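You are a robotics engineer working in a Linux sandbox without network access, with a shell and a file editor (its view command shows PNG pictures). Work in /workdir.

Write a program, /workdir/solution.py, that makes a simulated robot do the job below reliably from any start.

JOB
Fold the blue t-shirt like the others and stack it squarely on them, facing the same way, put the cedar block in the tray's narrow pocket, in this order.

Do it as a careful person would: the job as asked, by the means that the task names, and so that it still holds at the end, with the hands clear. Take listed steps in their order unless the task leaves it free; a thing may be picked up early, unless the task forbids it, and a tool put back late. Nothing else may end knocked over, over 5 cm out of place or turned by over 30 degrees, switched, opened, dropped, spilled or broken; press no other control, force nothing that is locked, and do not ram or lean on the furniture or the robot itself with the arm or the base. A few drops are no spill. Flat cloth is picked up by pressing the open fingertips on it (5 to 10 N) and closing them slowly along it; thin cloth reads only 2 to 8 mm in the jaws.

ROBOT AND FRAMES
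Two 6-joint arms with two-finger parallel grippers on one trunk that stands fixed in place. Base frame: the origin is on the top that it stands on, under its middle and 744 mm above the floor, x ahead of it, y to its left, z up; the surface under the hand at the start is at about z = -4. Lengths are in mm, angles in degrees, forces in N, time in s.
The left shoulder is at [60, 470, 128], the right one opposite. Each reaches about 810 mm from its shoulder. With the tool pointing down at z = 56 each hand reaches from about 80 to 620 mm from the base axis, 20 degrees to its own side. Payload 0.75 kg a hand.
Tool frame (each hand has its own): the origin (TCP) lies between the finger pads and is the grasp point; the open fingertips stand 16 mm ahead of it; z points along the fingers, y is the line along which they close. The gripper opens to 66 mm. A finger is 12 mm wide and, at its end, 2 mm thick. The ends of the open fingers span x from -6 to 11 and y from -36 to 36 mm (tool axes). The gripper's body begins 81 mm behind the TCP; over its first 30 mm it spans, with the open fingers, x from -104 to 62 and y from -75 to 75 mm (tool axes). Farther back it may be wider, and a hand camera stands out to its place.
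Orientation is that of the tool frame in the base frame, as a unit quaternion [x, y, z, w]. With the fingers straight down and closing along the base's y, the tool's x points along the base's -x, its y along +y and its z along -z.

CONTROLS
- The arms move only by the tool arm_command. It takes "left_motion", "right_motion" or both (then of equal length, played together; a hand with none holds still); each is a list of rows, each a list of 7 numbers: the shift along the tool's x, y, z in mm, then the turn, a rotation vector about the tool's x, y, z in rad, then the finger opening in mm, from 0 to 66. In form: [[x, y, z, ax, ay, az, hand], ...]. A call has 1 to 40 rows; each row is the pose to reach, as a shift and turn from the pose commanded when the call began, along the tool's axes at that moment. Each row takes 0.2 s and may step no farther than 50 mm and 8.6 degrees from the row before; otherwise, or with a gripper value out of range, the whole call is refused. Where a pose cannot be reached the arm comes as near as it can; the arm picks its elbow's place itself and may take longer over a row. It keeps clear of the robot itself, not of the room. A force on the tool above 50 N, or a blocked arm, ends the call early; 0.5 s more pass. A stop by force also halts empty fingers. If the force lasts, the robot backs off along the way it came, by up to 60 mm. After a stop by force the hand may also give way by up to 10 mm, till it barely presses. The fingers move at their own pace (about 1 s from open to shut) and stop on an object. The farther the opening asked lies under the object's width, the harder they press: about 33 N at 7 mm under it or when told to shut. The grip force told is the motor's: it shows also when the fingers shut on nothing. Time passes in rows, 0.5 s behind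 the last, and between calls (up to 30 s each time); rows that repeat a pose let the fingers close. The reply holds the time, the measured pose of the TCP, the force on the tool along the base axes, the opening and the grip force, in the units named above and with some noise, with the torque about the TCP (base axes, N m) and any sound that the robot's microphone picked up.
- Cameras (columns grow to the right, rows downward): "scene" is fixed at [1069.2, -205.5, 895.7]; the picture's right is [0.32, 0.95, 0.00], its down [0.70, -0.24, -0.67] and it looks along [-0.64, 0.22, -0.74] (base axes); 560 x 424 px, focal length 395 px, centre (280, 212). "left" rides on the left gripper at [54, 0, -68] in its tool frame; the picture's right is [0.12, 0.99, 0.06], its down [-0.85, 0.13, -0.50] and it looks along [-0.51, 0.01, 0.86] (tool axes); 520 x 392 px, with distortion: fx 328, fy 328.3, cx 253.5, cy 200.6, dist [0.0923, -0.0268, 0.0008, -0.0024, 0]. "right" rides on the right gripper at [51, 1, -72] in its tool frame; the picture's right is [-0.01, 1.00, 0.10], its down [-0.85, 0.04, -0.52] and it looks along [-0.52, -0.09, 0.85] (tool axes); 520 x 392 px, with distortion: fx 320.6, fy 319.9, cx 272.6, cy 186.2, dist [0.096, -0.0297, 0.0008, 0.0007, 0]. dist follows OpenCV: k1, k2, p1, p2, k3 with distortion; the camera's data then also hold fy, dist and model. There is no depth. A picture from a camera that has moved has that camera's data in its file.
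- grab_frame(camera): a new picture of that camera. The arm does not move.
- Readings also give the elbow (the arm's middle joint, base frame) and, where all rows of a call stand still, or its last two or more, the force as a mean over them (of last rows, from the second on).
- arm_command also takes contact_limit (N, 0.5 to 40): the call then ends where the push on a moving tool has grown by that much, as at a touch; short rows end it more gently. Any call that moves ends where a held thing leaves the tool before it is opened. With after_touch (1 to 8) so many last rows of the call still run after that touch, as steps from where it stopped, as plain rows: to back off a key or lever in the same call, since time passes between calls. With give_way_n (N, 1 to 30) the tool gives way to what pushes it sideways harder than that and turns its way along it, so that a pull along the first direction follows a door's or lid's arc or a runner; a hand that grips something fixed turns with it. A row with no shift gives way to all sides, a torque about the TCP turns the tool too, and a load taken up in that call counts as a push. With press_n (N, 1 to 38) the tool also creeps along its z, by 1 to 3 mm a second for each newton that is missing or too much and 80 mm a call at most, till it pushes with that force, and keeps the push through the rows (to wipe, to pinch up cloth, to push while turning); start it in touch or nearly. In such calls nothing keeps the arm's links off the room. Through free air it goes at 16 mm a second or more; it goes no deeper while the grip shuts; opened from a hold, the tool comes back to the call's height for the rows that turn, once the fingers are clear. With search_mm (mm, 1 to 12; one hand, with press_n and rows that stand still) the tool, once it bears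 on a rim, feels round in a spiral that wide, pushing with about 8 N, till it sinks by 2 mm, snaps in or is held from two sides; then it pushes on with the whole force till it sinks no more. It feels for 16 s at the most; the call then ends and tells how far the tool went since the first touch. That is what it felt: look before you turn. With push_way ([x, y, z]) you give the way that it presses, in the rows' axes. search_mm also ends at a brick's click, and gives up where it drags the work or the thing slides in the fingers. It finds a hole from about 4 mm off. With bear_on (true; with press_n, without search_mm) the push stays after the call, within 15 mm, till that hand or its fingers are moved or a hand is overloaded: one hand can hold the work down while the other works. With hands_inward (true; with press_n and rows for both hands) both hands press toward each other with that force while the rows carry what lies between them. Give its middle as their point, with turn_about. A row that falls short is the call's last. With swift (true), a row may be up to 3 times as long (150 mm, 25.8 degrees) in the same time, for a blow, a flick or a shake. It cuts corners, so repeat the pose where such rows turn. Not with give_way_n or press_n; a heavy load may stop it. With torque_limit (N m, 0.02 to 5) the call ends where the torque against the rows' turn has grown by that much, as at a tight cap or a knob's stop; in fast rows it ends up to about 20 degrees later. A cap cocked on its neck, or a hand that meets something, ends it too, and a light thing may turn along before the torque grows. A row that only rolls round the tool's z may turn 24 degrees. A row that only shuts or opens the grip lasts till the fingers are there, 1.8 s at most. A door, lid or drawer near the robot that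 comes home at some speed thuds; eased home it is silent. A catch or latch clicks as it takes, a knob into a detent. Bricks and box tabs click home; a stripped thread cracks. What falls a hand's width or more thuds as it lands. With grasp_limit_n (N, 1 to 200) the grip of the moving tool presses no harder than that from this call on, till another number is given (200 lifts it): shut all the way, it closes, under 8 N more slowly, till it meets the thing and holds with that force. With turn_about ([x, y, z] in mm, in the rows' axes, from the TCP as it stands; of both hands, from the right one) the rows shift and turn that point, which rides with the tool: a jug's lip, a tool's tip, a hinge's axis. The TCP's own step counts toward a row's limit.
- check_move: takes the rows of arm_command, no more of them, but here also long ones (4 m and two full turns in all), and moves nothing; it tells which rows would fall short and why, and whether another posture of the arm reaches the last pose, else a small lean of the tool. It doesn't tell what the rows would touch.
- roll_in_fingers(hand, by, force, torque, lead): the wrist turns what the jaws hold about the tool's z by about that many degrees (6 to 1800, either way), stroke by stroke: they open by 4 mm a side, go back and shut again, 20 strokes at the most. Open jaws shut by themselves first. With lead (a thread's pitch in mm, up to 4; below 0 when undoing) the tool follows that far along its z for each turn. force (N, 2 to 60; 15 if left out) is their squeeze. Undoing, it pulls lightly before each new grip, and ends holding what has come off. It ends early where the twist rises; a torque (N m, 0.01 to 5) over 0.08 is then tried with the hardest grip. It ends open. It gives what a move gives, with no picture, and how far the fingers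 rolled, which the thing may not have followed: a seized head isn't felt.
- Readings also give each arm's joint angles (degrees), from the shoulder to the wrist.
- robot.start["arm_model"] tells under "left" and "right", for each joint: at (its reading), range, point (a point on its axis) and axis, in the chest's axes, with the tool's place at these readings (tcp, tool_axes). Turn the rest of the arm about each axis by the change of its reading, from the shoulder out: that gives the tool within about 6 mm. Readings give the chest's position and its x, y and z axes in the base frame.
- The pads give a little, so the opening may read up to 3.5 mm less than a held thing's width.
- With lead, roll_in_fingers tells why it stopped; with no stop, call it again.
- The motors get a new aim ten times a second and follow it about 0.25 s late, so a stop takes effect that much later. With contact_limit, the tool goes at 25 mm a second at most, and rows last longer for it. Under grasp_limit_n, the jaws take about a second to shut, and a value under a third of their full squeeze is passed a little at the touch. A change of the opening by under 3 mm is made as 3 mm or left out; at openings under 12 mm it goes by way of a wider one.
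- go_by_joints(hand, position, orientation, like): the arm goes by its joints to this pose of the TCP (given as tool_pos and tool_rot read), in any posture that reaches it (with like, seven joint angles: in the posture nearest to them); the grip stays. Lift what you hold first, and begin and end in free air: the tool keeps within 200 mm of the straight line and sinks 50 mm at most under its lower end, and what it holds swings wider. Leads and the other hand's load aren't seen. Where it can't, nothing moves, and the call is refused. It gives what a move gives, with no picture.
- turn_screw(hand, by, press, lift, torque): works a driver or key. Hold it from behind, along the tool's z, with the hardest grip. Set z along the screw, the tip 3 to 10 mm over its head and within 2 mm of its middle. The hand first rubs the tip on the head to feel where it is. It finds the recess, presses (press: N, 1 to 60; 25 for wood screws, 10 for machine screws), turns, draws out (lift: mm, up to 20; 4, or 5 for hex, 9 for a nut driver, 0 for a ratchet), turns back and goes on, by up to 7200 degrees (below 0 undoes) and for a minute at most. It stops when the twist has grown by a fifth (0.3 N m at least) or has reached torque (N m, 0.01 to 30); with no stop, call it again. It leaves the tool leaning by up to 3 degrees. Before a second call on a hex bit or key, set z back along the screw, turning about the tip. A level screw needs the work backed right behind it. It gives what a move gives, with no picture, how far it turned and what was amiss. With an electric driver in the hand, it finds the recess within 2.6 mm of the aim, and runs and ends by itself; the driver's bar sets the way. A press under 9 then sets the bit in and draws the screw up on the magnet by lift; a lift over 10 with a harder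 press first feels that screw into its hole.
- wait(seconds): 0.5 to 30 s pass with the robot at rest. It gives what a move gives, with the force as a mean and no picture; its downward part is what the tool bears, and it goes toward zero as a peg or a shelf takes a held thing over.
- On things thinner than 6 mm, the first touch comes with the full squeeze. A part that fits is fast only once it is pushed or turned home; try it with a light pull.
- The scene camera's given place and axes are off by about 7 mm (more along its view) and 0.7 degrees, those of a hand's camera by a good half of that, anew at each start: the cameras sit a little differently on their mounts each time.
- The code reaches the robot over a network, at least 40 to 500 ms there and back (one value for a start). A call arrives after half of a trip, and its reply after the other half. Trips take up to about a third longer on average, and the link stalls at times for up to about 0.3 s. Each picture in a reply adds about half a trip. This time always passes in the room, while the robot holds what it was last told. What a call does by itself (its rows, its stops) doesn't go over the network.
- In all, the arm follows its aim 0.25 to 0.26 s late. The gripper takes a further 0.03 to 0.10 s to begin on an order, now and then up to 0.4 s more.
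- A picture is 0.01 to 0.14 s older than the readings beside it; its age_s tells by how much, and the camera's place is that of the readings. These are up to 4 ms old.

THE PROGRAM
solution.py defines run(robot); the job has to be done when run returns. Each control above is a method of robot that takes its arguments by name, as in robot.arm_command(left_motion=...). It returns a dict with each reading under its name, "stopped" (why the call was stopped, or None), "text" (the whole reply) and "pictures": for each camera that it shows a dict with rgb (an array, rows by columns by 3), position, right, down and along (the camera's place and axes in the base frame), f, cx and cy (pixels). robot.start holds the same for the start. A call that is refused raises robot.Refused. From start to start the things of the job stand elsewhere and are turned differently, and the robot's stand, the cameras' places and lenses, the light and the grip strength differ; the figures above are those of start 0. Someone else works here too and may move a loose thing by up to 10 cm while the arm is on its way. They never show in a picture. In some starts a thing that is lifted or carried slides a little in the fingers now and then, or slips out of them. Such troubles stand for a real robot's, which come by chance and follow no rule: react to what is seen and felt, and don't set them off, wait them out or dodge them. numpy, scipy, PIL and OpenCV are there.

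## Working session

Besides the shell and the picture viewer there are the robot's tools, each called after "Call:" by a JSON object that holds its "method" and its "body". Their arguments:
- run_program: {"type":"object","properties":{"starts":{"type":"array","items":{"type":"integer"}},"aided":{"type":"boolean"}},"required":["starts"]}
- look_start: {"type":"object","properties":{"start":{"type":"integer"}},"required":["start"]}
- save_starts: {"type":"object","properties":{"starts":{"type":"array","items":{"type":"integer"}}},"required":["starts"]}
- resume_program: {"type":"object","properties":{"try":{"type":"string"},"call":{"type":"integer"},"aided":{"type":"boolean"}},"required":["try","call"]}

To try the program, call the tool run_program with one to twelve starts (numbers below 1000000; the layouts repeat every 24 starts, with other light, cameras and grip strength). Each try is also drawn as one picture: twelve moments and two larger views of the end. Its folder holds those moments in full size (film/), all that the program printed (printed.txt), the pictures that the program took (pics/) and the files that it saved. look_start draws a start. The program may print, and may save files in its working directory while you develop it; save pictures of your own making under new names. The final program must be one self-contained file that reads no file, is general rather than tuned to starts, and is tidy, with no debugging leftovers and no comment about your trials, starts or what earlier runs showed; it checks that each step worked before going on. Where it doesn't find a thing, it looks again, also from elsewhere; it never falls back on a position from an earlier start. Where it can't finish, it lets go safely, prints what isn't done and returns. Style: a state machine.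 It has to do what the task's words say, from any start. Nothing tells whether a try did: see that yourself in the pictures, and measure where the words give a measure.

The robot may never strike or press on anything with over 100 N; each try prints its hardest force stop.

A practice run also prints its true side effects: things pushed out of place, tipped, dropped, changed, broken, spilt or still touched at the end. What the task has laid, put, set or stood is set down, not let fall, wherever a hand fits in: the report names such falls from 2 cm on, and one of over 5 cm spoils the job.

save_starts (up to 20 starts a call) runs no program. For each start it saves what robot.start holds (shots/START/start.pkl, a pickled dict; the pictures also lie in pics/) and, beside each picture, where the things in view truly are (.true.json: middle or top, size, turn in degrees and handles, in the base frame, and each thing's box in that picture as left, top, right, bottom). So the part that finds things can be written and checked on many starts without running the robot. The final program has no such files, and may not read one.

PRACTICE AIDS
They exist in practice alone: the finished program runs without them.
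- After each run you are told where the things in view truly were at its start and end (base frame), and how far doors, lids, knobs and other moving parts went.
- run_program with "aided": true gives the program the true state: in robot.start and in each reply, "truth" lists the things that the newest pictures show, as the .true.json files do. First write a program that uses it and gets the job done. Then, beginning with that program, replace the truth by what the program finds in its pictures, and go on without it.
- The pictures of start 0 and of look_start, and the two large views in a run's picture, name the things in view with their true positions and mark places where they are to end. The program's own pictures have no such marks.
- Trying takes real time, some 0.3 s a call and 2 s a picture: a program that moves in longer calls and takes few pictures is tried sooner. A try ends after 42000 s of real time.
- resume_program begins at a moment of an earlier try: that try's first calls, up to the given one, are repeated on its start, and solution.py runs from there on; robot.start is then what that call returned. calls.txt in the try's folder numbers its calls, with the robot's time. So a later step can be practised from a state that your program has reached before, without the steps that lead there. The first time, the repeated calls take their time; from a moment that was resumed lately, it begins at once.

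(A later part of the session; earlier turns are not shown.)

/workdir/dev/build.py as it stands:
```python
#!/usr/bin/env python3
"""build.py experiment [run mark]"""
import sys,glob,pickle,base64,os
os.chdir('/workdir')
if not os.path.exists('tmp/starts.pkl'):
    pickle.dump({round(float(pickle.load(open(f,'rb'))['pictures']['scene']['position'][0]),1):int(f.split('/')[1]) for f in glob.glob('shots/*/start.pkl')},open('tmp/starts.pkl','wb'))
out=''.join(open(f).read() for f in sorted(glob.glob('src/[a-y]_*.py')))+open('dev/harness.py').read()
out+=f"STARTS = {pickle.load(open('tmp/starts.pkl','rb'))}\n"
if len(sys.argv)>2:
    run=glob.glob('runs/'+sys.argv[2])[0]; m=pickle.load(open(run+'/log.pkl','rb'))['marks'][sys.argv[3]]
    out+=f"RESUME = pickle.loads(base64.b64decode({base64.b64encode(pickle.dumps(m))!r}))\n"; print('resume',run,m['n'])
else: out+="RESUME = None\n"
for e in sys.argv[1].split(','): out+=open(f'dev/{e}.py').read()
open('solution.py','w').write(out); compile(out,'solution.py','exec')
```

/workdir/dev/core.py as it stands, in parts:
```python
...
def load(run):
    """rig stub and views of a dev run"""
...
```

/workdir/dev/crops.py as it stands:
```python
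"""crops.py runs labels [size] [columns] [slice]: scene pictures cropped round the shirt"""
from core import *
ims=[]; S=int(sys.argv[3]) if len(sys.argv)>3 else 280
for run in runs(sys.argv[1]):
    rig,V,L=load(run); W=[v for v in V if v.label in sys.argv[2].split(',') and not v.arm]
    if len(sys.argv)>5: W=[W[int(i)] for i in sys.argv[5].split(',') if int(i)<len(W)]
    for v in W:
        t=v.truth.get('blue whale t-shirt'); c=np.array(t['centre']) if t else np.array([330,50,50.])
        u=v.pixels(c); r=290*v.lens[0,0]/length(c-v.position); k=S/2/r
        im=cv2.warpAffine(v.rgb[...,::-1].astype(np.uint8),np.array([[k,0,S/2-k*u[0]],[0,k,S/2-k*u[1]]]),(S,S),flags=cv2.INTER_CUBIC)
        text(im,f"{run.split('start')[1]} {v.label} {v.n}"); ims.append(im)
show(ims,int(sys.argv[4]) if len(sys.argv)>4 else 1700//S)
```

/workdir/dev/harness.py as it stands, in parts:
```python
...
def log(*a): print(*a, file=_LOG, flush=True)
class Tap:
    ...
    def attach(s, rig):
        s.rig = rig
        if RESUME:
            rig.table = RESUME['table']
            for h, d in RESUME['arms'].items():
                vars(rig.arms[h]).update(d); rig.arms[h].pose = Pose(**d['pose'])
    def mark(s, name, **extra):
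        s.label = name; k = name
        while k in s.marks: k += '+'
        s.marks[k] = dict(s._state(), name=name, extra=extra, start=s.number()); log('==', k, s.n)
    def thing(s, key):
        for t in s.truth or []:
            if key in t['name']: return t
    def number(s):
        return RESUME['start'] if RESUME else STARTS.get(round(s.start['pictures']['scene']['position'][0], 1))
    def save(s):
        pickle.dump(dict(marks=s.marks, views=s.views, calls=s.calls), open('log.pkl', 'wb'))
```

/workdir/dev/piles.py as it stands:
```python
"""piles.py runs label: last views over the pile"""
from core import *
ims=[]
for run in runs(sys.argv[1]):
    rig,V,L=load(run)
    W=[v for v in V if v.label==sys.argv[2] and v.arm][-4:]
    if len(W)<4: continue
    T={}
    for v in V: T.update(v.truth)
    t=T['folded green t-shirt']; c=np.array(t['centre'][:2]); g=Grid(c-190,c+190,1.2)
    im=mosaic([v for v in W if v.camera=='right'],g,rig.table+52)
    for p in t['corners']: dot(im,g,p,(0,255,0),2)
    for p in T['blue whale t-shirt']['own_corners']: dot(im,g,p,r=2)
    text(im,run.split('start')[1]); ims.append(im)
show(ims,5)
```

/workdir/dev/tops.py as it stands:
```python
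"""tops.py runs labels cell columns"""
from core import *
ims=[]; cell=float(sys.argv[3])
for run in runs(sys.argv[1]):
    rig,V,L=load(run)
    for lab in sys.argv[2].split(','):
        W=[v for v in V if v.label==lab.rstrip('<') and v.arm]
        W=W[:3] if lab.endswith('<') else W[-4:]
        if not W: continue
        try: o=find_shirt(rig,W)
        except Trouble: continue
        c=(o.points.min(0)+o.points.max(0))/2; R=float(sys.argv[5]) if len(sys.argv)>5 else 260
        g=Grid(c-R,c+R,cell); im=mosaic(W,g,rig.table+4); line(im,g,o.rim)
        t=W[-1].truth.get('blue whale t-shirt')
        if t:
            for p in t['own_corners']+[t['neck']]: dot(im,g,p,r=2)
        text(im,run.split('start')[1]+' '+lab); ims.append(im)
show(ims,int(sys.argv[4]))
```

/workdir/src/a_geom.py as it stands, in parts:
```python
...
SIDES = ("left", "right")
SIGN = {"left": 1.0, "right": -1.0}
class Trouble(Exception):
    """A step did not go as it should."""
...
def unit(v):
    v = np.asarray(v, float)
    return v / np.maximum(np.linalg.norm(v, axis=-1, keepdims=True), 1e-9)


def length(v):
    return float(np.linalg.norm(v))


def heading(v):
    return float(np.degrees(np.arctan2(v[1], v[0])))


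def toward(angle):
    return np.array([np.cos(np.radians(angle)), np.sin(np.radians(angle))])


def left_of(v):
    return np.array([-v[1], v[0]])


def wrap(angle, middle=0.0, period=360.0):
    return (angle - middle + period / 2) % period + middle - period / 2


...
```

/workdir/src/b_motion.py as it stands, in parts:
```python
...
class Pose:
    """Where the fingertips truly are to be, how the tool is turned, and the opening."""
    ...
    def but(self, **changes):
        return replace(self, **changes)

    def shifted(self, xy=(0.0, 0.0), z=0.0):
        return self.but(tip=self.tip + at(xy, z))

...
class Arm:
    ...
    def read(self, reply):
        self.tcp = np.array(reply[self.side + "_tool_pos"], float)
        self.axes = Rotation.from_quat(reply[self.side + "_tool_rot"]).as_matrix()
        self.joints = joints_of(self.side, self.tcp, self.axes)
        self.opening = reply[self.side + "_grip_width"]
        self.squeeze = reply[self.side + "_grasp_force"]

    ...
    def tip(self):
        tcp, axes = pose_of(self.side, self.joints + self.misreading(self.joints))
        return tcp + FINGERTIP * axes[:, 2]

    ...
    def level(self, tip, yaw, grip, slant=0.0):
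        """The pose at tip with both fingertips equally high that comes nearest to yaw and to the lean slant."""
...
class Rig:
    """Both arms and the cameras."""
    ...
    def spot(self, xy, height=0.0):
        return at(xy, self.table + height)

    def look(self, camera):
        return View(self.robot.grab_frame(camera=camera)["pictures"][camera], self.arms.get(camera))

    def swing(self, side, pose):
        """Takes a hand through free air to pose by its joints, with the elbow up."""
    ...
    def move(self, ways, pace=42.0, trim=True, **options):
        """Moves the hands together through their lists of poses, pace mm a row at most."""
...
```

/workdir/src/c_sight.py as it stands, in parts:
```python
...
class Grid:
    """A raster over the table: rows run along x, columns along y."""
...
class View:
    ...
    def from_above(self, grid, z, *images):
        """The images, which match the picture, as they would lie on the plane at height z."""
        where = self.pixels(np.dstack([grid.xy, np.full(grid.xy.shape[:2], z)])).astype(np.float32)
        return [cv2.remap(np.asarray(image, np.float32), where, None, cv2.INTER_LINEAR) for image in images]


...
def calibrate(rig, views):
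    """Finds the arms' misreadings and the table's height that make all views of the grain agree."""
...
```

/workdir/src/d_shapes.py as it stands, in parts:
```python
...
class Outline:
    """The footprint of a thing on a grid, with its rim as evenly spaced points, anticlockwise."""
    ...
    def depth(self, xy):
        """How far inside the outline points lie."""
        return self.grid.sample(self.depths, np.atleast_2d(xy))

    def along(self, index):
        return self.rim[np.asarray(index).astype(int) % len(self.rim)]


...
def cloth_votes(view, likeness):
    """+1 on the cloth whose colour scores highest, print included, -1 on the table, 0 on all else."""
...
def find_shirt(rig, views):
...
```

View /workdir/tmp/v.png

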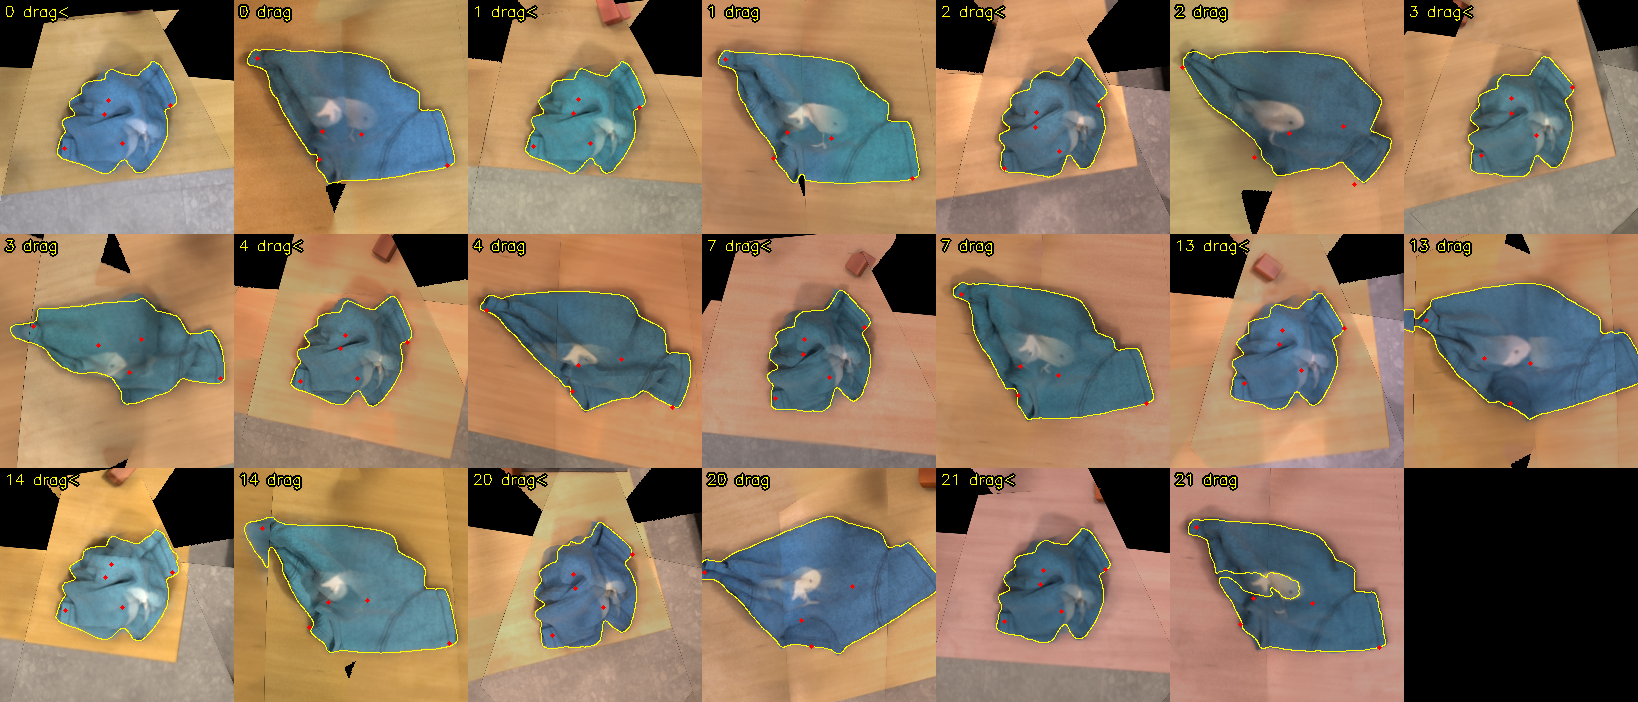

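```bash
cd /workdir && python3 - <<'E'
s=open('src/d_shapes.py').read()
s=s.replace('''    def along(self, index):
        return self.rim[np.asarray(index).astype(int) % len(self.rim)]
''','''    def farthest(self, angle):
        return self.rim[np.argmax(self.rim @ toward(angle))]

    def inward(self, corner):
        """The direction that leads from a corner into the thing."""
        return unit(self.points[np.linalg.norm(self.points - corner, axis=1) < 35].mean(0) - corner)

    def edge(self, start, way):
        """Where a line from start along way leaves the outline."""
        line = start + np.arange(600.0)[:, None] * way
        return line[np.argmax(self.depth(line) < 0)]
''')
s+='''

def shift_seen(rig, view, outline, xy):
    """How far a close view shows the shirt round xy to lie from its outline."""
    grid, reach = Grid(xy - 75, xy + 75, 1.5), 12
    votes = view.from_above(grid, rig.table + 4.0, cloth_votes(view, blue))[0]
    votes = (votes * np.exp(-((grid.xy - xy)**2).sum(2) / (2 * 28.0**2)))[reach:-reach, reach:-reach]
    expected = np.clip(outline.depth(grid.xy) / 2.0, -1, 1)
    fit = cv2.matchTemplate(expected, votes.astype(np.float32), cv2.TM_CCORR) / (np.abs(votes).sum() + 1.0)
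    shifts = (reach - np.moveaxis(np.indices(fit.shape), 0, -1)) * grid.cell
    best = np.unravel_index((fit - 0.003 * np.linalg.norm(shifts, axis=2)).argmax(), fit.shape)
    if fit[best] < 0.5:
        raise Trouble("the shirt does not lie where it was seen")
    return shifts[best]


class Body:
    """The shirt's own axes, from the straight edge (hem or fold) that lies opposite the heading."""

    def __init__(self, outline, angle):
        self.outline = outline
        for _ in range(2):
            self.corners = {side: outline.farthest(angle + 135 * SIGN[side]) for side in SIDES}
            angle = heading(self.corners["left"] - self.corners["right"]) - 90
        self.angle, self.along, self.across = wrap(angle), toward(angle), toward(angle + 90)
        self.width = length(self.corners["left"] - self.corners["right"])
        self.origin = (self.corners["left"] + self.corners["right"]) / 2
        ends = [outline.edge(self.point(60, aside), -self.along) for aside in np.linspace(-0.35, 0.35, 9) * self.width]
        offsets = (ends - self.origin) @ self.along
        self.origin, self.waviness = self.point(offsets.mean()), np.ptp(offsets)

    def point(self, ahead, aside=0.0):
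        return self.origin + ahead * self.along + aside * self.across

    def sides(self, ahead):
        """Both side edges, that far from the straight edge."""
        return {side: self.outline.edge(self.point(ahead), SIGN[side] * self.across) for side in SIDES}
'''
open('src/d_shapes.py','w').write(s)
E
cat > src/h_hands.py <<'E'


# ---------------------------------------------------------------- handling

WIDE = 66.0


def own_side(rig, side, tip, yaw, lean=(0.0, 0.0)):
    """An open hand's pose, given for the left hand and mirrored for the right."""
    mirror = np.array([1.0, SIGN[side]])
    return Pose(rig.spot(mirror * tip[:2], tip[2]), yaw * SIGN[side], WIDE, mirror * lean)


def rest(rig, *sides):
    rig.move({side: [own_side(rig, side, (330, 440, 260), -20)] for side in sides})


def look_from_both_sides(rig, middle):
    views = []
    for aside in (135, 250):
        rig.move({side: [own_side(rig, side, (0, aside, 290), -90, (0, -3)).shifted(middle)] for side in SIDES})
        views += [rig.look(side) for side in SIDES]
    return views


def look_round(rig, side, middle, height, yaws):
    views = []
    for yaw in yaws:
        rig.move({side: [Pose(rig.spot(middle - 90 * toward(yaw), height), yaw, WIDE)]})
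        views.append(rig.look(side))
    return views


def pinch(rig, outline, spots, opening=36.0, slant=0.0, press=6.0):
    """Takes up the cloth at spots, a place and a yaw for each hand, after a close look at them."""
    low = {side: rig.arms[side].level(rig.spot(xy, 11), yaw, WIDE, slant) for side, (xy, yaw) in spots.items()}
    rig.move({side: [pose.shifted(z=130), pose.shifted(z=45)] for side, pose in low.items()})
    low = {side: pose.shifted(shift_seen(rig, rig.look(side), outline, pose.tip[:2])).but(grip=opening)
           for side, pose in low.items()}
    rig.move({side: [pose.shifted(z=40), pose.shifted(z=30), pose.shifted(z=20)] for side, pose in low.items()})
    rig.move({side: [pose] for side, pose in low.items()}, pace=15)
    rig.move({side: [pose] * 5 + [pose.but(grip=0.0)] for side, pose in low.items()}, press_n=press)
    for side in spots:
        if rig.arms[side].opening < 1.0:
            raise Trouble(f"the {side} hand did not catch the cloth")


def carry(rig, path, span):
    """Takes the cloth between both hands along a path of (middle, height, heading) and lets go at its end."""
    ways = {}
    for side in SIDES:
        way = [Pose(rig.spot(middle + SIGN[side] * span / 2 * toward(angle + 90), height), angle - 90 * SIGN[side], 0.0)
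               for middle, height, angle in path]
        ways[side] = way + [way[-1].but(grip=36.0), way[-1].but(grip=36.0).shifted(z=80)]
    rig.move(ways, pace=44, trim=False)


def hand_span(rig):
    return length(rig.left.tip - rig.right.tip)
E
cat > dev/steps.py <<'E'
GAUGE_POSES = [((330, 200, 260), -90, (0, 0)), ((220, 80, 150), -120, (0, 0)), ((260, -60, 200), -70, (0, 0)),
               ((300, 30, 140), -55, (20, 10)), ((400, 20, 140), -30, (0, 0)), ((220, 200, 200), -20, (20, -25)),
               ((330, 60, 250), 20, (-15, 0)), ((420, 230, 200), 30, (-25, -25)), ((240, 100, 160), 60, (15, -10)),
               ((380, 120, 150), 95, (0, -25))]
def gauge(rig, T):
    for h in SIDES: rig.swing(h, own_side(rig, h, (330, 440, 260), -20))
    rig.look('scene')
    views = []
    for h in SIDES:
        for p in GAUGE_POSES:
            rig.move({h: [own_side(rig, h, *p)]}, pace=46, trim=False); views.append(rig.look(h))
        rest(rig, h)
    log('cal', calibrate(rig, views), rig.table, rig.left.error, rig.right.error)
def shirt(T):
    t = T.thing('blue'); log('    truth', np.array(t['own_corners']+[t['neck']]).astype(int).tolist(), t['top_z'], t['lies_open'])
    return [np.array(p[:2]) for p in t['own_corners']]+[np.array(t['neck'][:2])]
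_shift_seen = shift_seen
def shift_seen(*a):
    s = _shift_seen(*a); log('    shift', s); return s
def run(robot):
    T = Tap(robot); rig = Rig(T); T.attach(rig)
    try:
        for step in STEPS:
            T.mark(step.__name__); step(rig, T)
        T.mark('end')
    except Exception: log(traceback.format_exc()); print(traceback.format_exc()[-200:])
    finally: T.save()
E
cat > dev/x5.py <<'E'
def drag(rig, T):
    c = np.array([t for t in T.start['truth'] if 'blue' in t['name']][0]['centre'][:2])
    o = find_shirt(rig, look_round(rig, 'left', c, 250, (70, -10, -70)))
    near = o.rim[o.rim[:, 1] < o.middle[1]]; p = near[np.linalg.norm(near-o.middle, axis=1).argmax()]; u = o.inward(p)
    pinch(rig, o, {'left': (p+u*12, heading(-u)-25)})
    p = rig.left.pose; end = Pose(rig.spot((340, -40), 36), -90.0, 0.0)
    rig.move({'left': [p.shifted(z=36), end, end.shifted(z=-28), end.shifted(z=-28).but(grip=40.0), end.shifted(z=100).but(grip=40.0)]})
    T.o = find_shirt(rig, look_from_both_sides(rig, (370, 130))); shirt(T)
def spread(rig, T):
    o = T.o; a = o.farthest(heading(np.array([340, -40])-o.middle)); b = o.farthest(heading(o.middle-a)-25)
    ua, ub = o.inward(a), o.inward(b)
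    pinch(rig, o, {'right': (a+ua*14, heading(ua)), 'left': (b+ub*17, heading(ub)+35)})
    P = lambda x, z, A=-6: (np.array([x, 150.]), z, A)
    carry(rig, [P(380, 190, 0), P(300, 385, 0), P(170, 385), P(130, 375), P(130, 375), P(130, 375), P(160, 330), P(310, 170), P(430, 60), P(470, 14)], 440)
    T.o = find_shirt(rig, look_from_both_sides(rig, (320, 130))); shirt(T)
def relay(rig, T):
    if T.number() % 2: return
    B = Body(T.o, 0); log('body', B.width, B.angle, B.waviness)
    pinch(rig, T.o, {h: (B.corners[h]+B.along*10-SIGN[h]*B.across*15, B.angle-90*SIGN[h]) for h in SIDES})
    P = lambda s, z: (np.array([140, 140])+toward(-10)*s, z, -10)
    carry(rig, [P(120, 170), P(250, 430), P(430, 450), P(430, 450), P(430, 450), P(430, 450), P(400, 405), P(100, 90), P(0, 12)], hand_span(rig)+4)
    T.o = find_shirt(rig, look_from_both_sides(rig, (320, 110))); shirt(T)
def halve(rig, T):
    B = Body(T.o, 0); e = B.sides(212); log('body', B.width, B.angle, B.waviness, length(e['left']-e['right']))
    pinch(rig, T.o, {h: (e[h]-SIGN[h]*B.across*15, B.angle-90*SIGN[h]) for h in SIDES})
    P = lambda s, z: (np.array([230, 210])+toward(-45)*s, z, -45)
    carry(rig, [(B.point(212), 270, B.angle), P(300, 270), P(300, 265), P(300, 260), P(300, 260), P(275, 235), P(60, 45), P(0, 12)], hand_span(rig)+4)
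    T.o = find_shirt(rig, look_from_both_sides(rig, (320, 130))); shirt(T)
def tray(T):
    t = T.thing('bamboo'); g = T.thing('green'); log('    tray', t and (t['centre'], t['yaw'], t['tilt']), g and (g['centre'], g['corners']))
    return np.array(t['centre'][:2]), wrap(t['yaw']-90), t['size']
def slide(rig, T):
    g = [t for t in T.start['truth']+T.truth if 'pocket' in t['name']]
    c = np.array(g[0]['top'][:2])+toward(g[0]['yaw']-90)*120 if g else np.array([430., -370])
    rig.move({'right': [Pose(rig.spot(c-[110, 0], 330), 0, 66.0)]}, pace=46); rig.look('right')
    d = np.array([330., -240])
    for _ in range(2):
        c, A, size = tray(T)
        if length(c-d) < 20 and abs(A-90) < 8: break
        rel, w0, w1 = np.array([-size[1]/2+4, 0]), 30.0, 0.0
        P = lambda c, A, z, w: Pose(rig.spot(c+toward(A)*rel[0]+toward(A+90)*rel[1], z), A-90, w)
        rig.move({'right': [P(c, A, 110, w0), P(c, A, 30, w0)]})
        rig.move({'right': [P(c, A, 7, w0), P(c, A, 7, w1)]}, pace=15)
        rig.move({'right': [P(c+(d-c)*s, A*(1-s)+90*min(1, s*1.15), 8, w1) for s in np.linspace(0.05, 1, 20)]}, pace=25)
        rig.move({'right': [P(d, 90, 8, w0), P(d, 90, 110, w0)]})
        look_round(rig, 'right', d, 300, (0, 90))
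def stack(rig, T):
    rig.look('right'); d, W, size = tray(T); g = np.array(T.thing('green')['centre'][:2])
    o = find_shirt(rig, look_from_both_sides(rig, (320, 130))); n = shirt(T)[-1]; k = T.number()//2
    B = Body(o, -45); log('body', B.width, B.angle, B.waviness, (n-B.origin)@B.along, (n-B.origin)@B.across)
    u = unit(n-B.origin); v = left_of(u)
    fold = B.point(15, -78); sh = n-v*87-u*26; A = heading(sh-fold); dy = (180, 90)[T.number() % 3 == 0]
    pinch(rig, o, {'left': (fold, A), 'right': (sh+(u*14 if dy == 90 else 0), A+dy)}, 40.0, 18, 8.0)
    half = hand_span(rig)/2+1; log('half', half)
    def pts(c, A, sl, zl, sr, zr, lean=0, grip=0.0):
        u = toward(A); v = left_of(u)
        return [Pose(rig.spot(c-u*half+v*sl, zl), A, grip, v*lean+u*18), Pose(rig.spot(c+u*half+v*sr, zr), A+dy, grip, v*lean-u*18)]
    def go(P): rig.move({'left': [p[0] for p in P], 'right': [p[1] for p in P]}, trim=False, pace=44)
    H = 42; W -= 180; c = g-toward(W)*(98-half)
    Q = lambda sl, zl, sr, zr, *a: pts(c, W, sl, zl+H, sr, zr+H, *a)
    go([pts((fold+sh)/2, A, 30, 120, 30, 120), pts((fold+sh)/2, A, 60, 360, 60, 360), Q(-70, 340, -70, 345)]); rig.look('scene'); shirt(T)
    go([Q(160, 105, 180, 120) if k % 2 else Q(132, 135, 152, 150)]); rig.look('scene'); shirt(T)
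    go([Q(30, 100, 25, 115, 5), Q(-45, 50, -55, 58, 10), Q(-72, 18, -82, 18, 12), Q(-72, 22, -82, 22, 12, 24.0), Q(-81, 90, -88, 90, 10, 24.0)])
    rest(rig, 'left'); look_round(rig, 'right', g, 300, (90, 45, 0, -50)); rig.look('scene'); shirt(T); tray(T)
STEPS = [gauge, drag, spread, relay, halve, slide, stack]
E
cat > tmp/mock.py <<'E'
A=np.array
def _shirt(T): return [A([230,210.])+S.toward(-45)*218]
def _find(rig,V):
    g=S.Grid((0,-330),(800,760),1.5); l=rig.robot.label
    c,An,hl,hw={'drag':((380,150),0,60,190),'spread':((320,150),0,150,142),'relay':((350,105),-10,220,142)}.get(l,(A([230,210.])+S.toward(-45)*110,-45,114,142))
    return S.Outline(g,(abs((g.xy-c)@S.toward(An))<hl)&(abs((g.xy-c)@S.toward(An+90))<hw))
_t=getattr(S,'tray',None)
def _tray(T):
    if T.label=='stack': T.thing('green')['centre']=[330,-205,30]; return A([330.,-240]),90,[240,320]
    return _t(T)
S.shirt=_shirt; S.find_shirt=_find; S.shift_seen=lambda *a:np.zeros(2); S.tray=_tray
E
python3 dev/build.py steps,x5 && python3 dev/fake.py 4 5 0 23| uniq | head -30; python3 -c "
import pickle;m=pickle.load(open('shots/0/start.pkl','rb'))['arm_model'];print([[j['range'] for j in m[h]['joints']] for h in m if h in('left','right')] if 'joints' in m['left'] else m['left'])"
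```

```text
4
5
0
23
{'at': [15.42, -13.85, 0.0, 90.65, -0.02, 104.31, 15.4], 'range': [[-175.0, 175.0], [-104.0, 70.0], [0.0, 0.0], [2.0, 178.0], [-175.0, 175.0], [-105.0, 126.0], [-175.0, 175.0]], 'point': [[60.0, 470.0, -48.0], [60.0, 470.0, 0.0], [60.0, 470.0, 0.0], [46.5, 473.7, 305.6], [234.2, 421.9, 351.2], [328.1, 396.0, 374.1], [326.1, 396.6, 269.3]], 'axis': [[0.0, 0.0, -1.0], [0.266, 0.964, 0.0], [0.0, 0.0, 0.0], [0.266, 0.964, 0.0], [-0.9385, 0.2589, -0.2283], [0.2659, 0.964, 0.0003], [0.0186, -0.0054, 0.9998]], 'slides': [False, False, False, False, False, False, False], 'tcp': [324.4, 397.1, 174.4], 'tool_axes': [[-0.9998, -0.0005, 0.0178], [-0.0004, 1.0, 0.0054], [-0.0178, 0.0054, -0.9998]]}
```

Call:
{"method": "run_program", "body": {"starts": [0,1,2,3,4,7,13,14,20,21], "aided": true}}

```text
start 0: the program ran to its end; ended at 104 s after 76 calls; force stops 0; side effects: none; picture: runs/016_start0/film.png
truly, at the start (base frame, mm): blue whale t-shirt middle [514.0, 416.0, 26.0], its own corners (two of the hem, then the upper outer ends) [[481.0, 406.0, 4.0], [507.0, 398.0, -3.0], [568.0, 327.0, -3.0], [492.0, 517.0, -3.0]], the middle of its top edge [558.0, 431.0, -3.0], 21% lying open; cedar block middle [304.0, 445.0, 7.0], turned -170.0 degrees; tray's narrow pocket top [366.0, -424.0, 1.0], turned 117.0 degrees; folded green t-shirt middle [508.0, -354.0, 30.0]; bamboo wardrobe tray middle [478.0, -368.0, 4.0], turned 117.0 degrees; folded yellow t-shirt middle [509.0, -351.0, 10.0]
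truly, at the end (base frame, mm): blue whale t-shirt middle [391.0, 148.0, 6.0], its own corners (two of the hem, then the upper outer ends) [[207.0, 277.0, -2.0], [225.0, 12.0, -3.0], [473.0, -60.0, -3.0], [490.0, 348.0, -3.0]], the middle of its top edge [463.0, 132.0, -3.0], 62% lying open; cedar block middle [304.0, 445.0, 7.0], turned -170.0 degrees; tray's narrow pocket top [366.0, -424.0, 1.0], turned 117.0 degrees; folded green t-shirt middle [508.0, -354.0, 30.0]; folded yellow t-shirt middle [509.0, -351.0, 10.0]; bamboo wardrobe tray middle [478.0, -368.0, 4.0], turned 117.0 degrees
                           ~~~~^^^^^^^^
  File "solution.py", line 744, in relay
    if T.number() % 2: return
       ~~~~~~~~~~~^~~
TypeError: unsupported operand type(s) for %: 'NoneType' and 'int'

start 1: the program ran to its end; ended at 176 s after 118 calls; force stops 0; side effects: linen tray was pushed out of place; picture: runs/016_start1/film.png
truly, at the start (base frame, mm): blue whale t-shirt middle [586.0, 343.0, 25.0], its own corners (two of the hem, then the upper outer ends) [[553.0, 335.0, 3.0], [578.0, 326.0, -4.0], [637.0, 253.0, -5.0], [567.0, 445.0, -4.0]], the middle of its top edge [631.0, 357.0, -4.0], 21% lying open; cedar block middle [399.0, 393.0, 6.0], turned -162.0 degrees; tray's narrow pocket top [235.0, -319.0, -1.0], turned 88.0 degrees; folded green t-shirt middle [395.0, -324.0, 29.0]; folded yellow t-shirt middle [397.0, -322.0, 9.0]; bamboo wardrobe tray middle [361.0, -322.0, 2.0], turned 88.0 degrees
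truly, at the end (base frame, mm): blue whale t-shirt middle [321.0, 154.0, 5.0], its own corners (two of the hem, then the upper outer ends) [[519.0, 223.0, 7.0], [369.0, -22.0, -4.0], [113.0, 53.0, 6.0], [493.0, 274.0, 2.0]], the middle of its top edge [328.0, 77.0, 0.0], 50% lying open; cedar block middle [399.0, 393.0, 6.0], turned -162.0 degrees; tray's narrow pocket top [327.0, -367.0, -1.0], turned -180.0 degrees; folded green t-shirt middle [328.0, -206.0, 29.0]; folded yellow t-shirt middle [326.0, -204.0, 9.0]; bamboo wardrobe tray middle [326.0, -241.0, 2.0], turned -180.0 degrees
y: {reply['stopped'] or 'out of reach'}")
<run_path>.Trouble: a move ended early: stopped in row 3 (left hand): the arm was blocked (hand on the other arm); the commanded pose is now the measured one

start 2: the program ran to its end; ended at 197 s after 140 calls; force stops 0; side effects: linen tray was pushed out of place; picture: runs/016_start2/film.png
truly, at the start (base frame, mm): blue whale t-shirt middle [549.0, 512.0, 26.0], its own corners (two of the hem, then the upper outer ends) [[520.0, 495.0, 4.0], [546.0, 493.0, -3.0], [621.0, 436.0, -4.0], [507.0, 606.0, -3.0]], the middle of its top edge [590.0, 535.0, -3.0], 21% lying open; cedar block middle [386.0, 394.0, 5.0], turned 167.0 degrees; tray's narrow pocket top [393.0, -342.0, 0.0], turned 98.0 degrees
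truly, at the end (base frame, mm): blue whale t-shirt middle [350.0, -173.0, 60.0], its own corners (two of the hem, then the upper outer ends) [[265.0, -175.0, 46.0], [372.0, -171.0, 55.0], [382.0, -212.0, 52.0], [290.0, -213.0, 40.0]], the middle of its top edge [338.0, -314.0, 42.0], 26% lying open; cedar block middle [386.0, 394.0, 5.0], turned 167.0 degrees; tray's narrow pocket top [326.0, -369.0, 0.0], turned 178.0 degrees; folded green t-shirt middle [336.0, -208.0, 29.0]; folded yellow t-shirt middle [334.0, -206.0, 10.0]; bamboo wardrobe tray middle [330.0, -243.0, 3.0], turned 178.0 degrees

start 3: the program ran to its end; ended at 204 s after 135 calls; force stops 0; side effects: linen tray was pushed out of place; picture: runs/016_start3/film.png
truly, at the start (base frame, mm): blue whale t-shirt middle [405.0, 506.0, 22.0], its own corners (two of the hem, then the upper outer ends) [[376.0, 488.0, 0.0], [403.0, 487.0, -7.0], [480.0, 434.0, -7.0], [356.0, 597.0, -7.0]], the middle of its top edge [444.0, 532.0, -7.0], 22% lying open; cedar block middle [215.0, 395.0, 3.0], turned -7.0 degrees; tray's narrow pocket top [382.0, -286.0, -3.0], turned 67.0 degrees; folded green t-shirt middle [525.0, -346.0, 26.0]; bamboo wardrobe tray middle [495.0, -333.0, 0.0], turned 67.0 degrees; folded yellow t-shirt middle [528.0, -345.0, 6.0]
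truly, at the end (base frame, mm): blue whale t-shirt middle [346.0, -183.0, 49.0], its own corners (two of the hem, then the upper outer ends) [[314.0, -230.0, 42.0], [280.0, -278.0, 38.0], [368.0, -253.0, 43.0], [298.0, -179.0, 36.0]], the middle of its top edge [360.0, -305.0, 38.0], 28% lying open; cedar block middle [215.0, 395.0, 3.0], turned -7.0 degrees; tray's narrow pocket top [334.0, -360.0, -3.0], turned 177.0 degrees; folded green t-shirt middle [350.0, -206.0, 25.0]; folded yellow t-shirt middle [348.0, -204.0, 6.0]; bamboo wardrobe tray middle [340.0, -238.0, 0.0], turned 177.0 degrees

start 4: the program ran to its end; ended at 192 s after 140 calls; force stops 0; side effects: linen tray was pushed out of place; picture: runs/016_start4/film.png
truly, at the start (base frame, mm): blue whale t-shirt middle [507.0, 362.0, 27.0], its own corners (two of the hem, then the upper outer ends) [[475.0, 353.0, 5.0], [500.0, 344.0, -2.0], [559.0, 271.0, -2.0], [488.0, 464.0, -2.0]], the middle of its top edge [553.0, 375.0, -2.0], 21% lying open; cedar block middle [326.0, 426.0, 7.0], turned -29.0 degrees; tray's narrow pocket top [164.0, -270.0, 1.0], turned 86.0 degrees; folded green t-shirt middle [321.0, -283.0, 31.0]; folded yellow t-shirt middle [323.0, -280.0, 11.0]; bamboo wardrobe tray middle [288.0, -279.0, 4.0], turned 86.0 degrees
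truly, at the end (base frame, mm): blue whale t-shirt middle [347.0, -200.0, 52.0], its own corners (two of the hem, then the upper outer ends) [[344.0, -273.0, 43.0], [307.0, -279.0, 45.0], [391.0, -239.0, 51.0], [301.0, -219.0, 41.0]], the middle of its top edge [328.0, -317.0, 43.0], 28% lying open; cedar block middle [326.0, 426.0, 7.0], turned -29.0 degrees; tray's narrow pocket top [330.0, -369.0, 1.0], turned 179.0 degrees; folded green t-shirt middle [334.0, -212.0, 30.0]; folded yellow t-shirt middle [331.0, -210.0, 11.0]; bamboo wardrobe tray middle [332.0, -246.0, 4.0], turned 179.0 degrees

start 7: the program ran to its end; ended at 72 s after 56 calls; force stops 0; side effects: child tee is still touched; picture: runs/016_start7/film.png
truly, at the start (base frame, mm): blue whale t-shirt middle [611.0, 355.0, 28.0], its own corners (two of the hem, then the upper outer ends) [[582.0, 336.0, 6.0], [609.0, 335.0, -1.0], [688.0, 285.0, -2.0], [560.0, 445.0, -1.0]], the middle of its top edge [649.0, 382.0, -1.0], 21% lying open; cedar block middle [449.0, 430.0, 8.0], turned 146.0 degrees; tray's narrow pocket top [327.0, -396.0, 2.0], turned 88.0 degrees
truly, at the end (base frame, mm): blue whale t-shirt middle [612.0, 354.0, 25.0], its own corners (two of the hem, then the upper outer ends) [[583.0, 336.0, 5.0], [609.0, 335.0, -1.0], [687.0, 283.0, -2.0], [560.0, 445.0, -1.0]], the middle of its top edge [649.0, 381.0, -1.0], 21% lying open; cedar block middle [449.0, 430.0, 8.0], turned 146.0 degrees; tray's narrow pocket top [327.0, -396.0, 2.0], turned 88.0 degrees; folded green t-shirt middle [478.0, -402.0, 32.0]; bamboo wardrobe tray middle [446.0, -400.0, 5.0], turned 88.0 degrees; folded yellow t-shirt middle [480.0, -399.0, 12.0]; white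 tug cabin middle [637.0, 203.0, -281.0], turned -7.0 degrees; tug deck middle [575.0, 318.0, -286.0], turned -7.0 degrees; tug deck board middle [570.0, 276.0, -304.0], turned -97.0 degrees; red tug hull middle [576.0, -2.0, -281.0], turned -125.0 degrees
^^^^^^^^^^^^^^^^^^^^^^^^^^^^^^^^^^^^^^
  File "solution.py", line 640, in pinch
    raise Trouble(f"the {side} hand did not catch the cloth")
<run_path>.Trouble: the left hand did not catch the cloth

start 13: the program ran to its end; ended at 174 s after 107 calls; force stops 1, the hardest at 50 N; side effects: linen tray was pushed out of place; picture: runs/016_start13/film.png
truly, at the start (base frame, mm): blue whale t-shirt middle [484.0, 461.0, 24.0], its own corners (two of the hem, then the upper outer ends) [[453.0, 447.0, 2.0], [479.0, 443.0, -5.0], [549.0, 380.0, -5.0], [449.0, 559.0, -5.0]], the middle of its top edge [526.0, 482.0, -5.0], 21% lying open; cedar block middle [335.0, 424.0, 5.0], turned 54.0 degrees; tray's narrow pocket top [468.0, -338.0, -2.0], turned 71.0 degrees; folded green t-shirt middle [610.0, -388.0, 28.0]; bamboo wardrobe tray middle [580.0, -376.0, 1.0], turned 71.0 degrees; folded yellow t-shirt middle [613.0, -386.0, 8.0]
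truly, at the end (base frame, mm): blue whale t-shirt middle [315.0, 165.0, 4.0], its own corners (two of the hem, then the upper outer ends) [[515.0, 225.0, 14.0], [361.0, -2.0, 2.0], [103.0, 55.0, -4.0], [491.0, 282.0, 8.0]], the middle of its top edge [327.0, 82.0, 8.0], 53% lying open; cedar block middle [335.0, 424.0, 5.0], turned 54.0 degrees; tray's narrow pocket top [343.0, -356.0, -2.0], turned 178.0 degrees; folded green t-shirt middle [348.0, -206.0, 28.0]; folded yellow t-shirt middle [345.0, -204.0, 8.0]; bamboo wardrobe tray middle [346.0, -238.0, 1.0], turned 178.0 degrees
e ended early: stopped in row 9 (right hand): the force on the tool passed its limit at 50 N (the readings are from after the stop) (hand on the other arm); the commanded pose is now the measured one

start 14: the program ran to its end; ended at 218 s after 140 calls; force stops 0; side effects: linen tray was pushed out of place; picture: runs/016_start14/film.png
truly, at the start (base frame, mm): blue whale t-shirt middle [610.0, 398.0, 22.0], its own corners (two of the hem, then the upper outer ends) [[577.0, 390.0, 0.0], [602.0, 380.0, -7.0], [660.0, 307.0, -7.0], [592.0, 500.0, -7.0]], the middle of its top edge [655.0, 411.0, -7.0], 21% lying open; cedar block middle [409.0, 403.0, 3.0], turned -41.0 degrees; tray's narrow pocket top [292.0, -483.0, -3.0], turned 117.0 degrees
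truly, at the end (base frame, mm): blue whale t-shirt middle [342.0, -192.0, 49.0], its own corners (two of the hem, then the upper outer ends) [[347.0, -286.0, 38.0], [310.0, -284.0, 42.0], [385.0, -231.0, 51.0], [287.0, -207.0, 36.0]], the middle of its top edge [339.0, -303.0, 40.0], 26% lying open; cedar block middle [409.0, 403.0, 3.0], turned -41.0 degrees; tray's narrow pocket top [330.0, -368.0, -3.0], turned 179.0 degrees; folded green t-shirt middle [334.0, -206.0, 26.0]; folded yellow t-shirt middle [332.0, -203.0, 6.0]; bamboo wardrobe tray middle [333.0, -240.0, 0.0], turned 179.0 degrees

start 20: the program ran to its end; ended at 227 s after 140 calls; force stops 0; side effects: linen tray was pushed out of place; picture: runs/016_start20/film.png
truly, at the start (base frame, mm): blue whale t-shirt middle [381.0, 499.0, 28.0], its own corners (two of the hem, then the upper outer ends) [[355.0, 477.0, 6.0], [381.0, 480.0, -1.0], [466.0, 439.0, -1.0], [320.0, 583.0, 0.0]], the middle of its top edge [416.0, 530.0, 0.0], 21% lying open; cedar block middle [171.0, 365.0, 9.0], turned -90.0 degrees; tray's narrow pocket top [309.0, -424.0, 3.0], turned 102.0 degrees; folded green t-shirt middle [466.0, -400.0, 32.0]; folded yellow t-shirt middle [468.0, -397.0, 13.0]; bamboo wardrobe tray middle [430.0, -399.0, 6.0], turned 102.0 degrees
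truly, at the end (base frame, mm): blue whale t-shirt middle [357.0, -138.0, 48.0], its own corners (two of the hem, then the upper outer ends) [[267.0, -74.0, 23.0], [390.0, -26.0, 8.0], [404.0, -213.0, 48.0], [290.0, -201.0, 43.0]], the middle of its top edge [343.0, -302.0, 44.0], 32% lying open; cedar block middle [171.0, 365.0, 9.0], turned -90.0 degrees; tray's narrow pocket top [332.0, -361.0, 3.0], turned 179.0 degrees; folded green t-shirt middle [344.0, -203.0, 32.0]; folded yellow t-shirt middle [341.0, -201.0, 12.0]; bamboo wardrobe tray middle [334.0, -237.0, 6.0], turned 179.0 degrees

start 21: the program ran to its end; ended at 238 s after 135 calls; force stops 0; side effects: linen tray was pushed out of place; picture: runs/016_start21/film.png
truly, at the start (base frame, mm): blue whale t-shirt middle [593.0, 334.0, 26.0], its own corners (two of the hem, then the upper outer ends) [[562.0, 321.0, 4.0], [588.0, 315.0, -3.0], [655.0, 250.0, -3.0], [561.0, 432.0, -3.0]], the middle of its top edge [636.0, 353.0, -3.0], 21% lying open; cedar block middle [419.0, 431.0, 7.0], turned -179.0 degrees; tray's narrow pocket top [323.0, -448.0, 1.0], turned 90.0 degrees
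truly, at the end (base frame, mm): blue whale t-shirt middle [358.0, -187.0, 58.0], its own corners (two of the hem, then the upper outer ends) [[292.0, -260.0, 43.0], [328.0, -309.0, 52.0], [392.0, -192.0, 55.0], [307.0, -139.0, 41.0]], the middle of its top edge [391.0, -260.0, 71.0], 22% lying open; cedar block middle [419.0, 431.0, 7.0], turned -179.0 degrees; tray's narrow pocket top [331.0, -381.0, 1.0], turned 174.0 degrees; folded green t-shirt middle [353.0, -226.0, 30.0]; folded yellow t-shirt middle [351.0, -223.0, 11.0]; bamboo wardrobe tray middle [346.0, -247.0, 4.0], turned 174.0 degrees
```

```bash
cd /workdir; for n in 0 1 2 3 4 7 13 14 20 21; do echo -n "$n: "; grep -A2 press_n runs/016_start$n/dev.txt | grep -o " w=.*" | tr '\n' ' ' | sed 's/ w=//g;s/ g=/\//g'; grep -h "shift\|body\|half" runs/016_start$n/dev.txt | sed 's/ *shift//;s/\(\.[0-9]\)[0-9]*/\1/g;s/  */ /g' | tr '\n' ' '; echo; done; python3 dev/tops.py '016*' 'spread,relay,halve' 2.3 7
```

```text
0: 4.3/33.3 2.5/6.9 6.5/16.8  [-3. -1.5]  [0. 0.]  [ 0. -1.5] 
1: 5.2/4.4 3.2/29.3 5.8/20.5 6.8/3.1 3.8/6.0  [ -3. -15.]  [-1.5 1.5]  [-3. 0.] body 280.8 4.0 6.9 346.0  [0. 0.]  [0. 0.] body 375.8 -42.1 61.0 125.2 -14.8  [-9. -4.5]  [1.5 0. ]  rig.move({side: [pose.ed(z=40), pose.shifted(z=30), pose.shifted(z=20)] for side, pose in low.items()}) 
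2: 4.3/33.2 3.8/8.5 5.2/6.9 2.3/32.5 2.6/32.9 6.7/4.0 3.5/33.2 3.5/32.8 1.7/33.0  [0. 0.]  [0. 0.]  [-1.5 1.5] body 277.1 0.4 4.9  [0. 0.]  [1.5 0. ] body 275.8 -7.0 19.0 313.9  [0. 0.]  [0. 0.] body 335.2 -42.0 7.0 231.5 5.0  [ 1.5 -1.5]  [1.5 1.5] half 92.8 
3: 4.8/22.8 4.1/14.0 7.6/5.9 3.5/22.9 7.4/3.0 3.9/22.9 2.8/23.0  [-3. -1.5]  [0. 1.5]  [-1.5 1.5] body 277.5 3.4 5.0 323.0  [0. 1.5]  [-1.5 3. ] body 324.1 -44.3 3.0 214.4 1.3  [0. 0.]  [0. 1.5] half 89.8 
4: 4.7/33.2 3.1/32.8 3.9/33.0 3.1/33.4 3.4/32.9 3.4/32.9 4.4/7.3 4.2/8.0 3.6/32.8  [-1.5 -1.5]  [0. 1.5]  [-1.5 0. ] body 278.8 8.0 6.9  [ 0. -1.5]  [1.5 0. ] body 298.4 -10.7 6.0 313.0  [0. 0.]  [0. 1.5] body 312.7 -46.4 5.9 225.7 1.6  [ 0. -4.5]  [1.5 3. ] half 86.8 
7: 0.8/33.5  [ 3. -18.] 
13: 4.4/30.6 3.1/27.6 4.2/30.2 3.7/30.4 2.4/30.5  [-3. -1.5]  [1.5 0. ]  [-4.5 3. ] body 264.7 8.0 8.9 363.0  [0. 0.]  [0. 1.5] body 386.8 -38.8 78.9 129.8 -28.1  rig.move({side: [pose.ed(z=130), pose.shifted(z=45)] for side, pose in low.items()}) 
14: 2.0/31.7 2.9/31.9 5.5/3.5 2.7/31.4 2.5/32.0 4.8/5.8 2.5/25.6 3.8/11.2 4.3/31.8  [ 3. -15.]  [0. 0.]  [-3. -1.5] body 275.4 8.8 6.0  [1.5 0. ]  [ 1.5 -1.5] body 293.9 -8.8 28.9 307.9  [0. 0.]  [ 1.5 -1.5] body 320.4 -45.4 4.0 215.9 4.4  [ 1.5 -3. ]  [0. 0.] half 84.3 
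20: 4.3/23.9 4.6/4.9 6.7/3.2 2.2/24.1 2.9/24.2 4.6/4.0 3.4/23.6 4.6/4.9 3.8/8.6  [-3. -4.5]  [0. 0.]  [ 0. -1.5] body 273.0 7.1 5.0  [0. 0.]  [3. 0.] body 293.7 -10.3 9.9 316.0  [0. 0.]  [0. 1.5] body 329.8 -44.5 2.0 221.6 6.0  [ 3. -1.5]  [0. 1.5] half 86.2 
21: 4.9/25.7 3.4/26.3 5.5/6.0 3.2/26.1 6.9/3.8 4.5/7.5 3.9/8.3  [-1.5 -9. ]  [1.5 1.5]  [0. 1.5] body 292.9 9.9 11.9 367.0  [0. 0.]  [-1.5 1.5] body 359.0 -46.0 19.0 173.2 -0.8  [ 3. -1.5]  [0. 0.] half 68.3 
```

View /workdir/tmp/v.png

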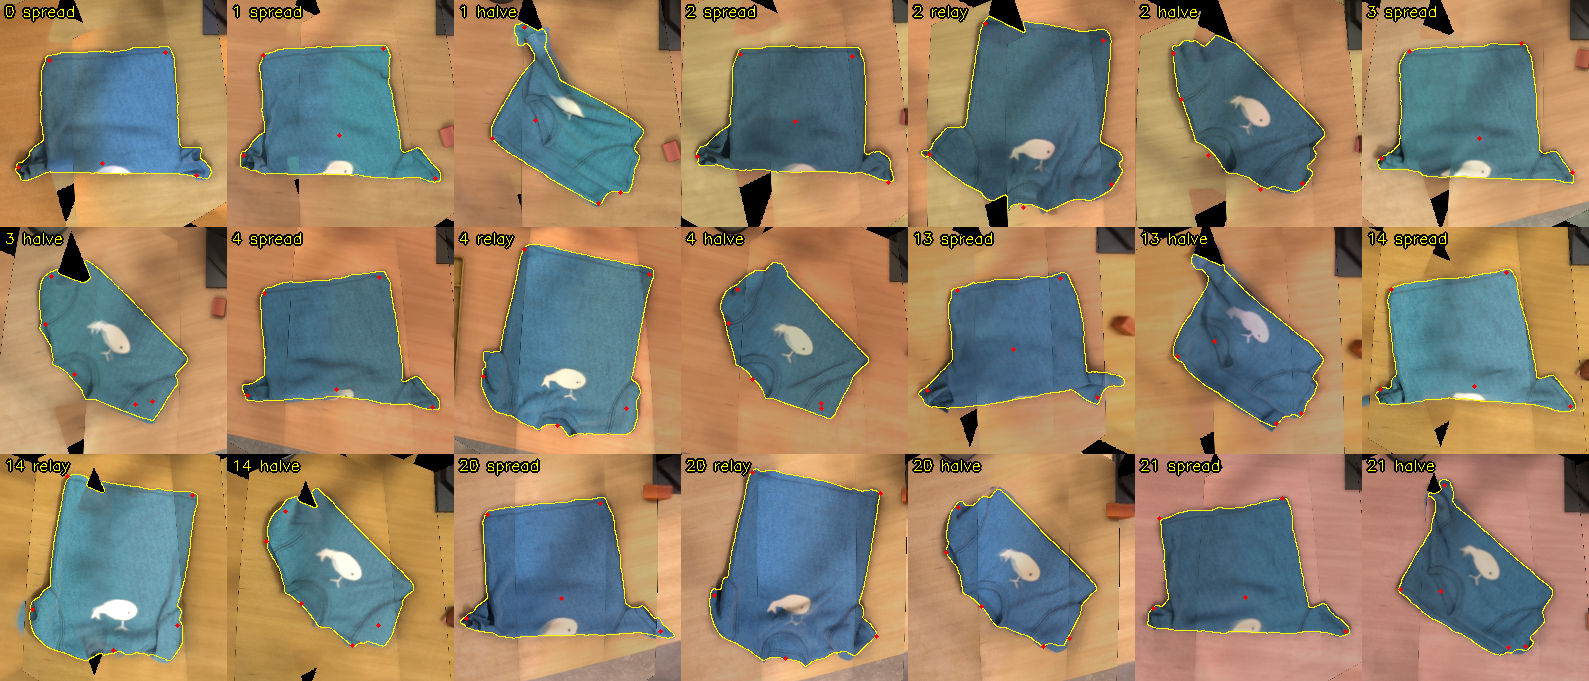

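```bash
cd /workdir && sed -i "s/im=mosaic(\[v for v in W if v.camera=='right'\]/im=mosaic(W[:1]/" dev/piles.py && R='016*t2,016*t3,016*t4,016*t14,016*t20'; python3 dev/piles.py "$R" stack; cp tmp/v.png tmp/v2.png; python3 dev/crops.py "$R" stack 264 6 1,2,3; python3 -c "
import cv2,numpy as np
a,b=cv2.imread('tmp/v2.png'),cv2.imread('tmp/v.png'); w=min(a.shape[1],b.shape[1]); cv2.imwrite('tmp/v.png',np.vstack([a[:,:w],b[:,:w]]))"; for n in 2 3 4 14 20; do grep truth runs/016_start$n/dev.txt | tail -3; done
```

```text
    truth [[238, -184, 100], [243, -186, 233], [220, -182, 266], [293, -217, 62], [255, -308, 302]] 392.0 0.13
    truth [[279, -163, 68], [396, -176, 69], [419, -208, 64], [291, -214, 41], [496, -324, 80]] 164.0 0.34
    truth [[265, -175, 46], [372, -171, 55], [382, -212, 52], [290, -213, 40], [338, -314, 42]] 101.0 0.26
    truth [[255, -223, 109], [247, -278, 348], [228, -226, 260], [303, -181, 52], [278, -296, 282]] 390.0 0.12
    truth [[318, -233, 49], [493, -291, 127], [450, -248, 46], [298, -180, 37], [494, -312, 68]] 164.0 0.29
    truth [[314, -230, 42], [280, -278, 38], [368, -253, 43], [298, -179, 36], [360, -305, 38]] 72.0 0.28
    truth [[252, -268, 129], [260, -276, 332], [222, -221, 255], [262, -217, 76], [265, -314, 313]] 400.0 0.1
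    truth [[348, -272, 43], [482, -282, 140], [441, -238, 59], [305, -216, 50], [492, -322, 125]] 209.0 0.21
    truth [[344, -273, 43], [307, -279, 45], [391, -239, 51], [301, -219, 41], [328, -317, 43]] 73.0 0.28
    truth [[254, -285, 134], [256, -282, 315], [218, -211, 245], [290, -201, 54], [266, -303, 294]] 388.0 0.11
    truth [[354, -286, 40], [501, -288, 93], [432, -223, 42], [289, -206, 40], [504, -310, 76]] 164.0 0.27
    truth [[347, -286, 38], [310, -284, 42], [385, -231, 51], [287, -207, 36], [339, -303, 40]] 76.0 0.26
    truth [[261, -121, 59], [245, -102, 159], [245, -195, 248], [296, -202, 65], [279, -301, 304]] 394.0 0.12
    truth [[266, -106, 51], [385, -38, 7], [434, -211, 59], [290, -201, 44], [483, -305, 114]] 199.0 0.32
    truth [[267, -74, 23], [390, -26, 8], [404, -213, 48], [290, -201, 43], [343, -302, 44]] 85.0 0.32
```

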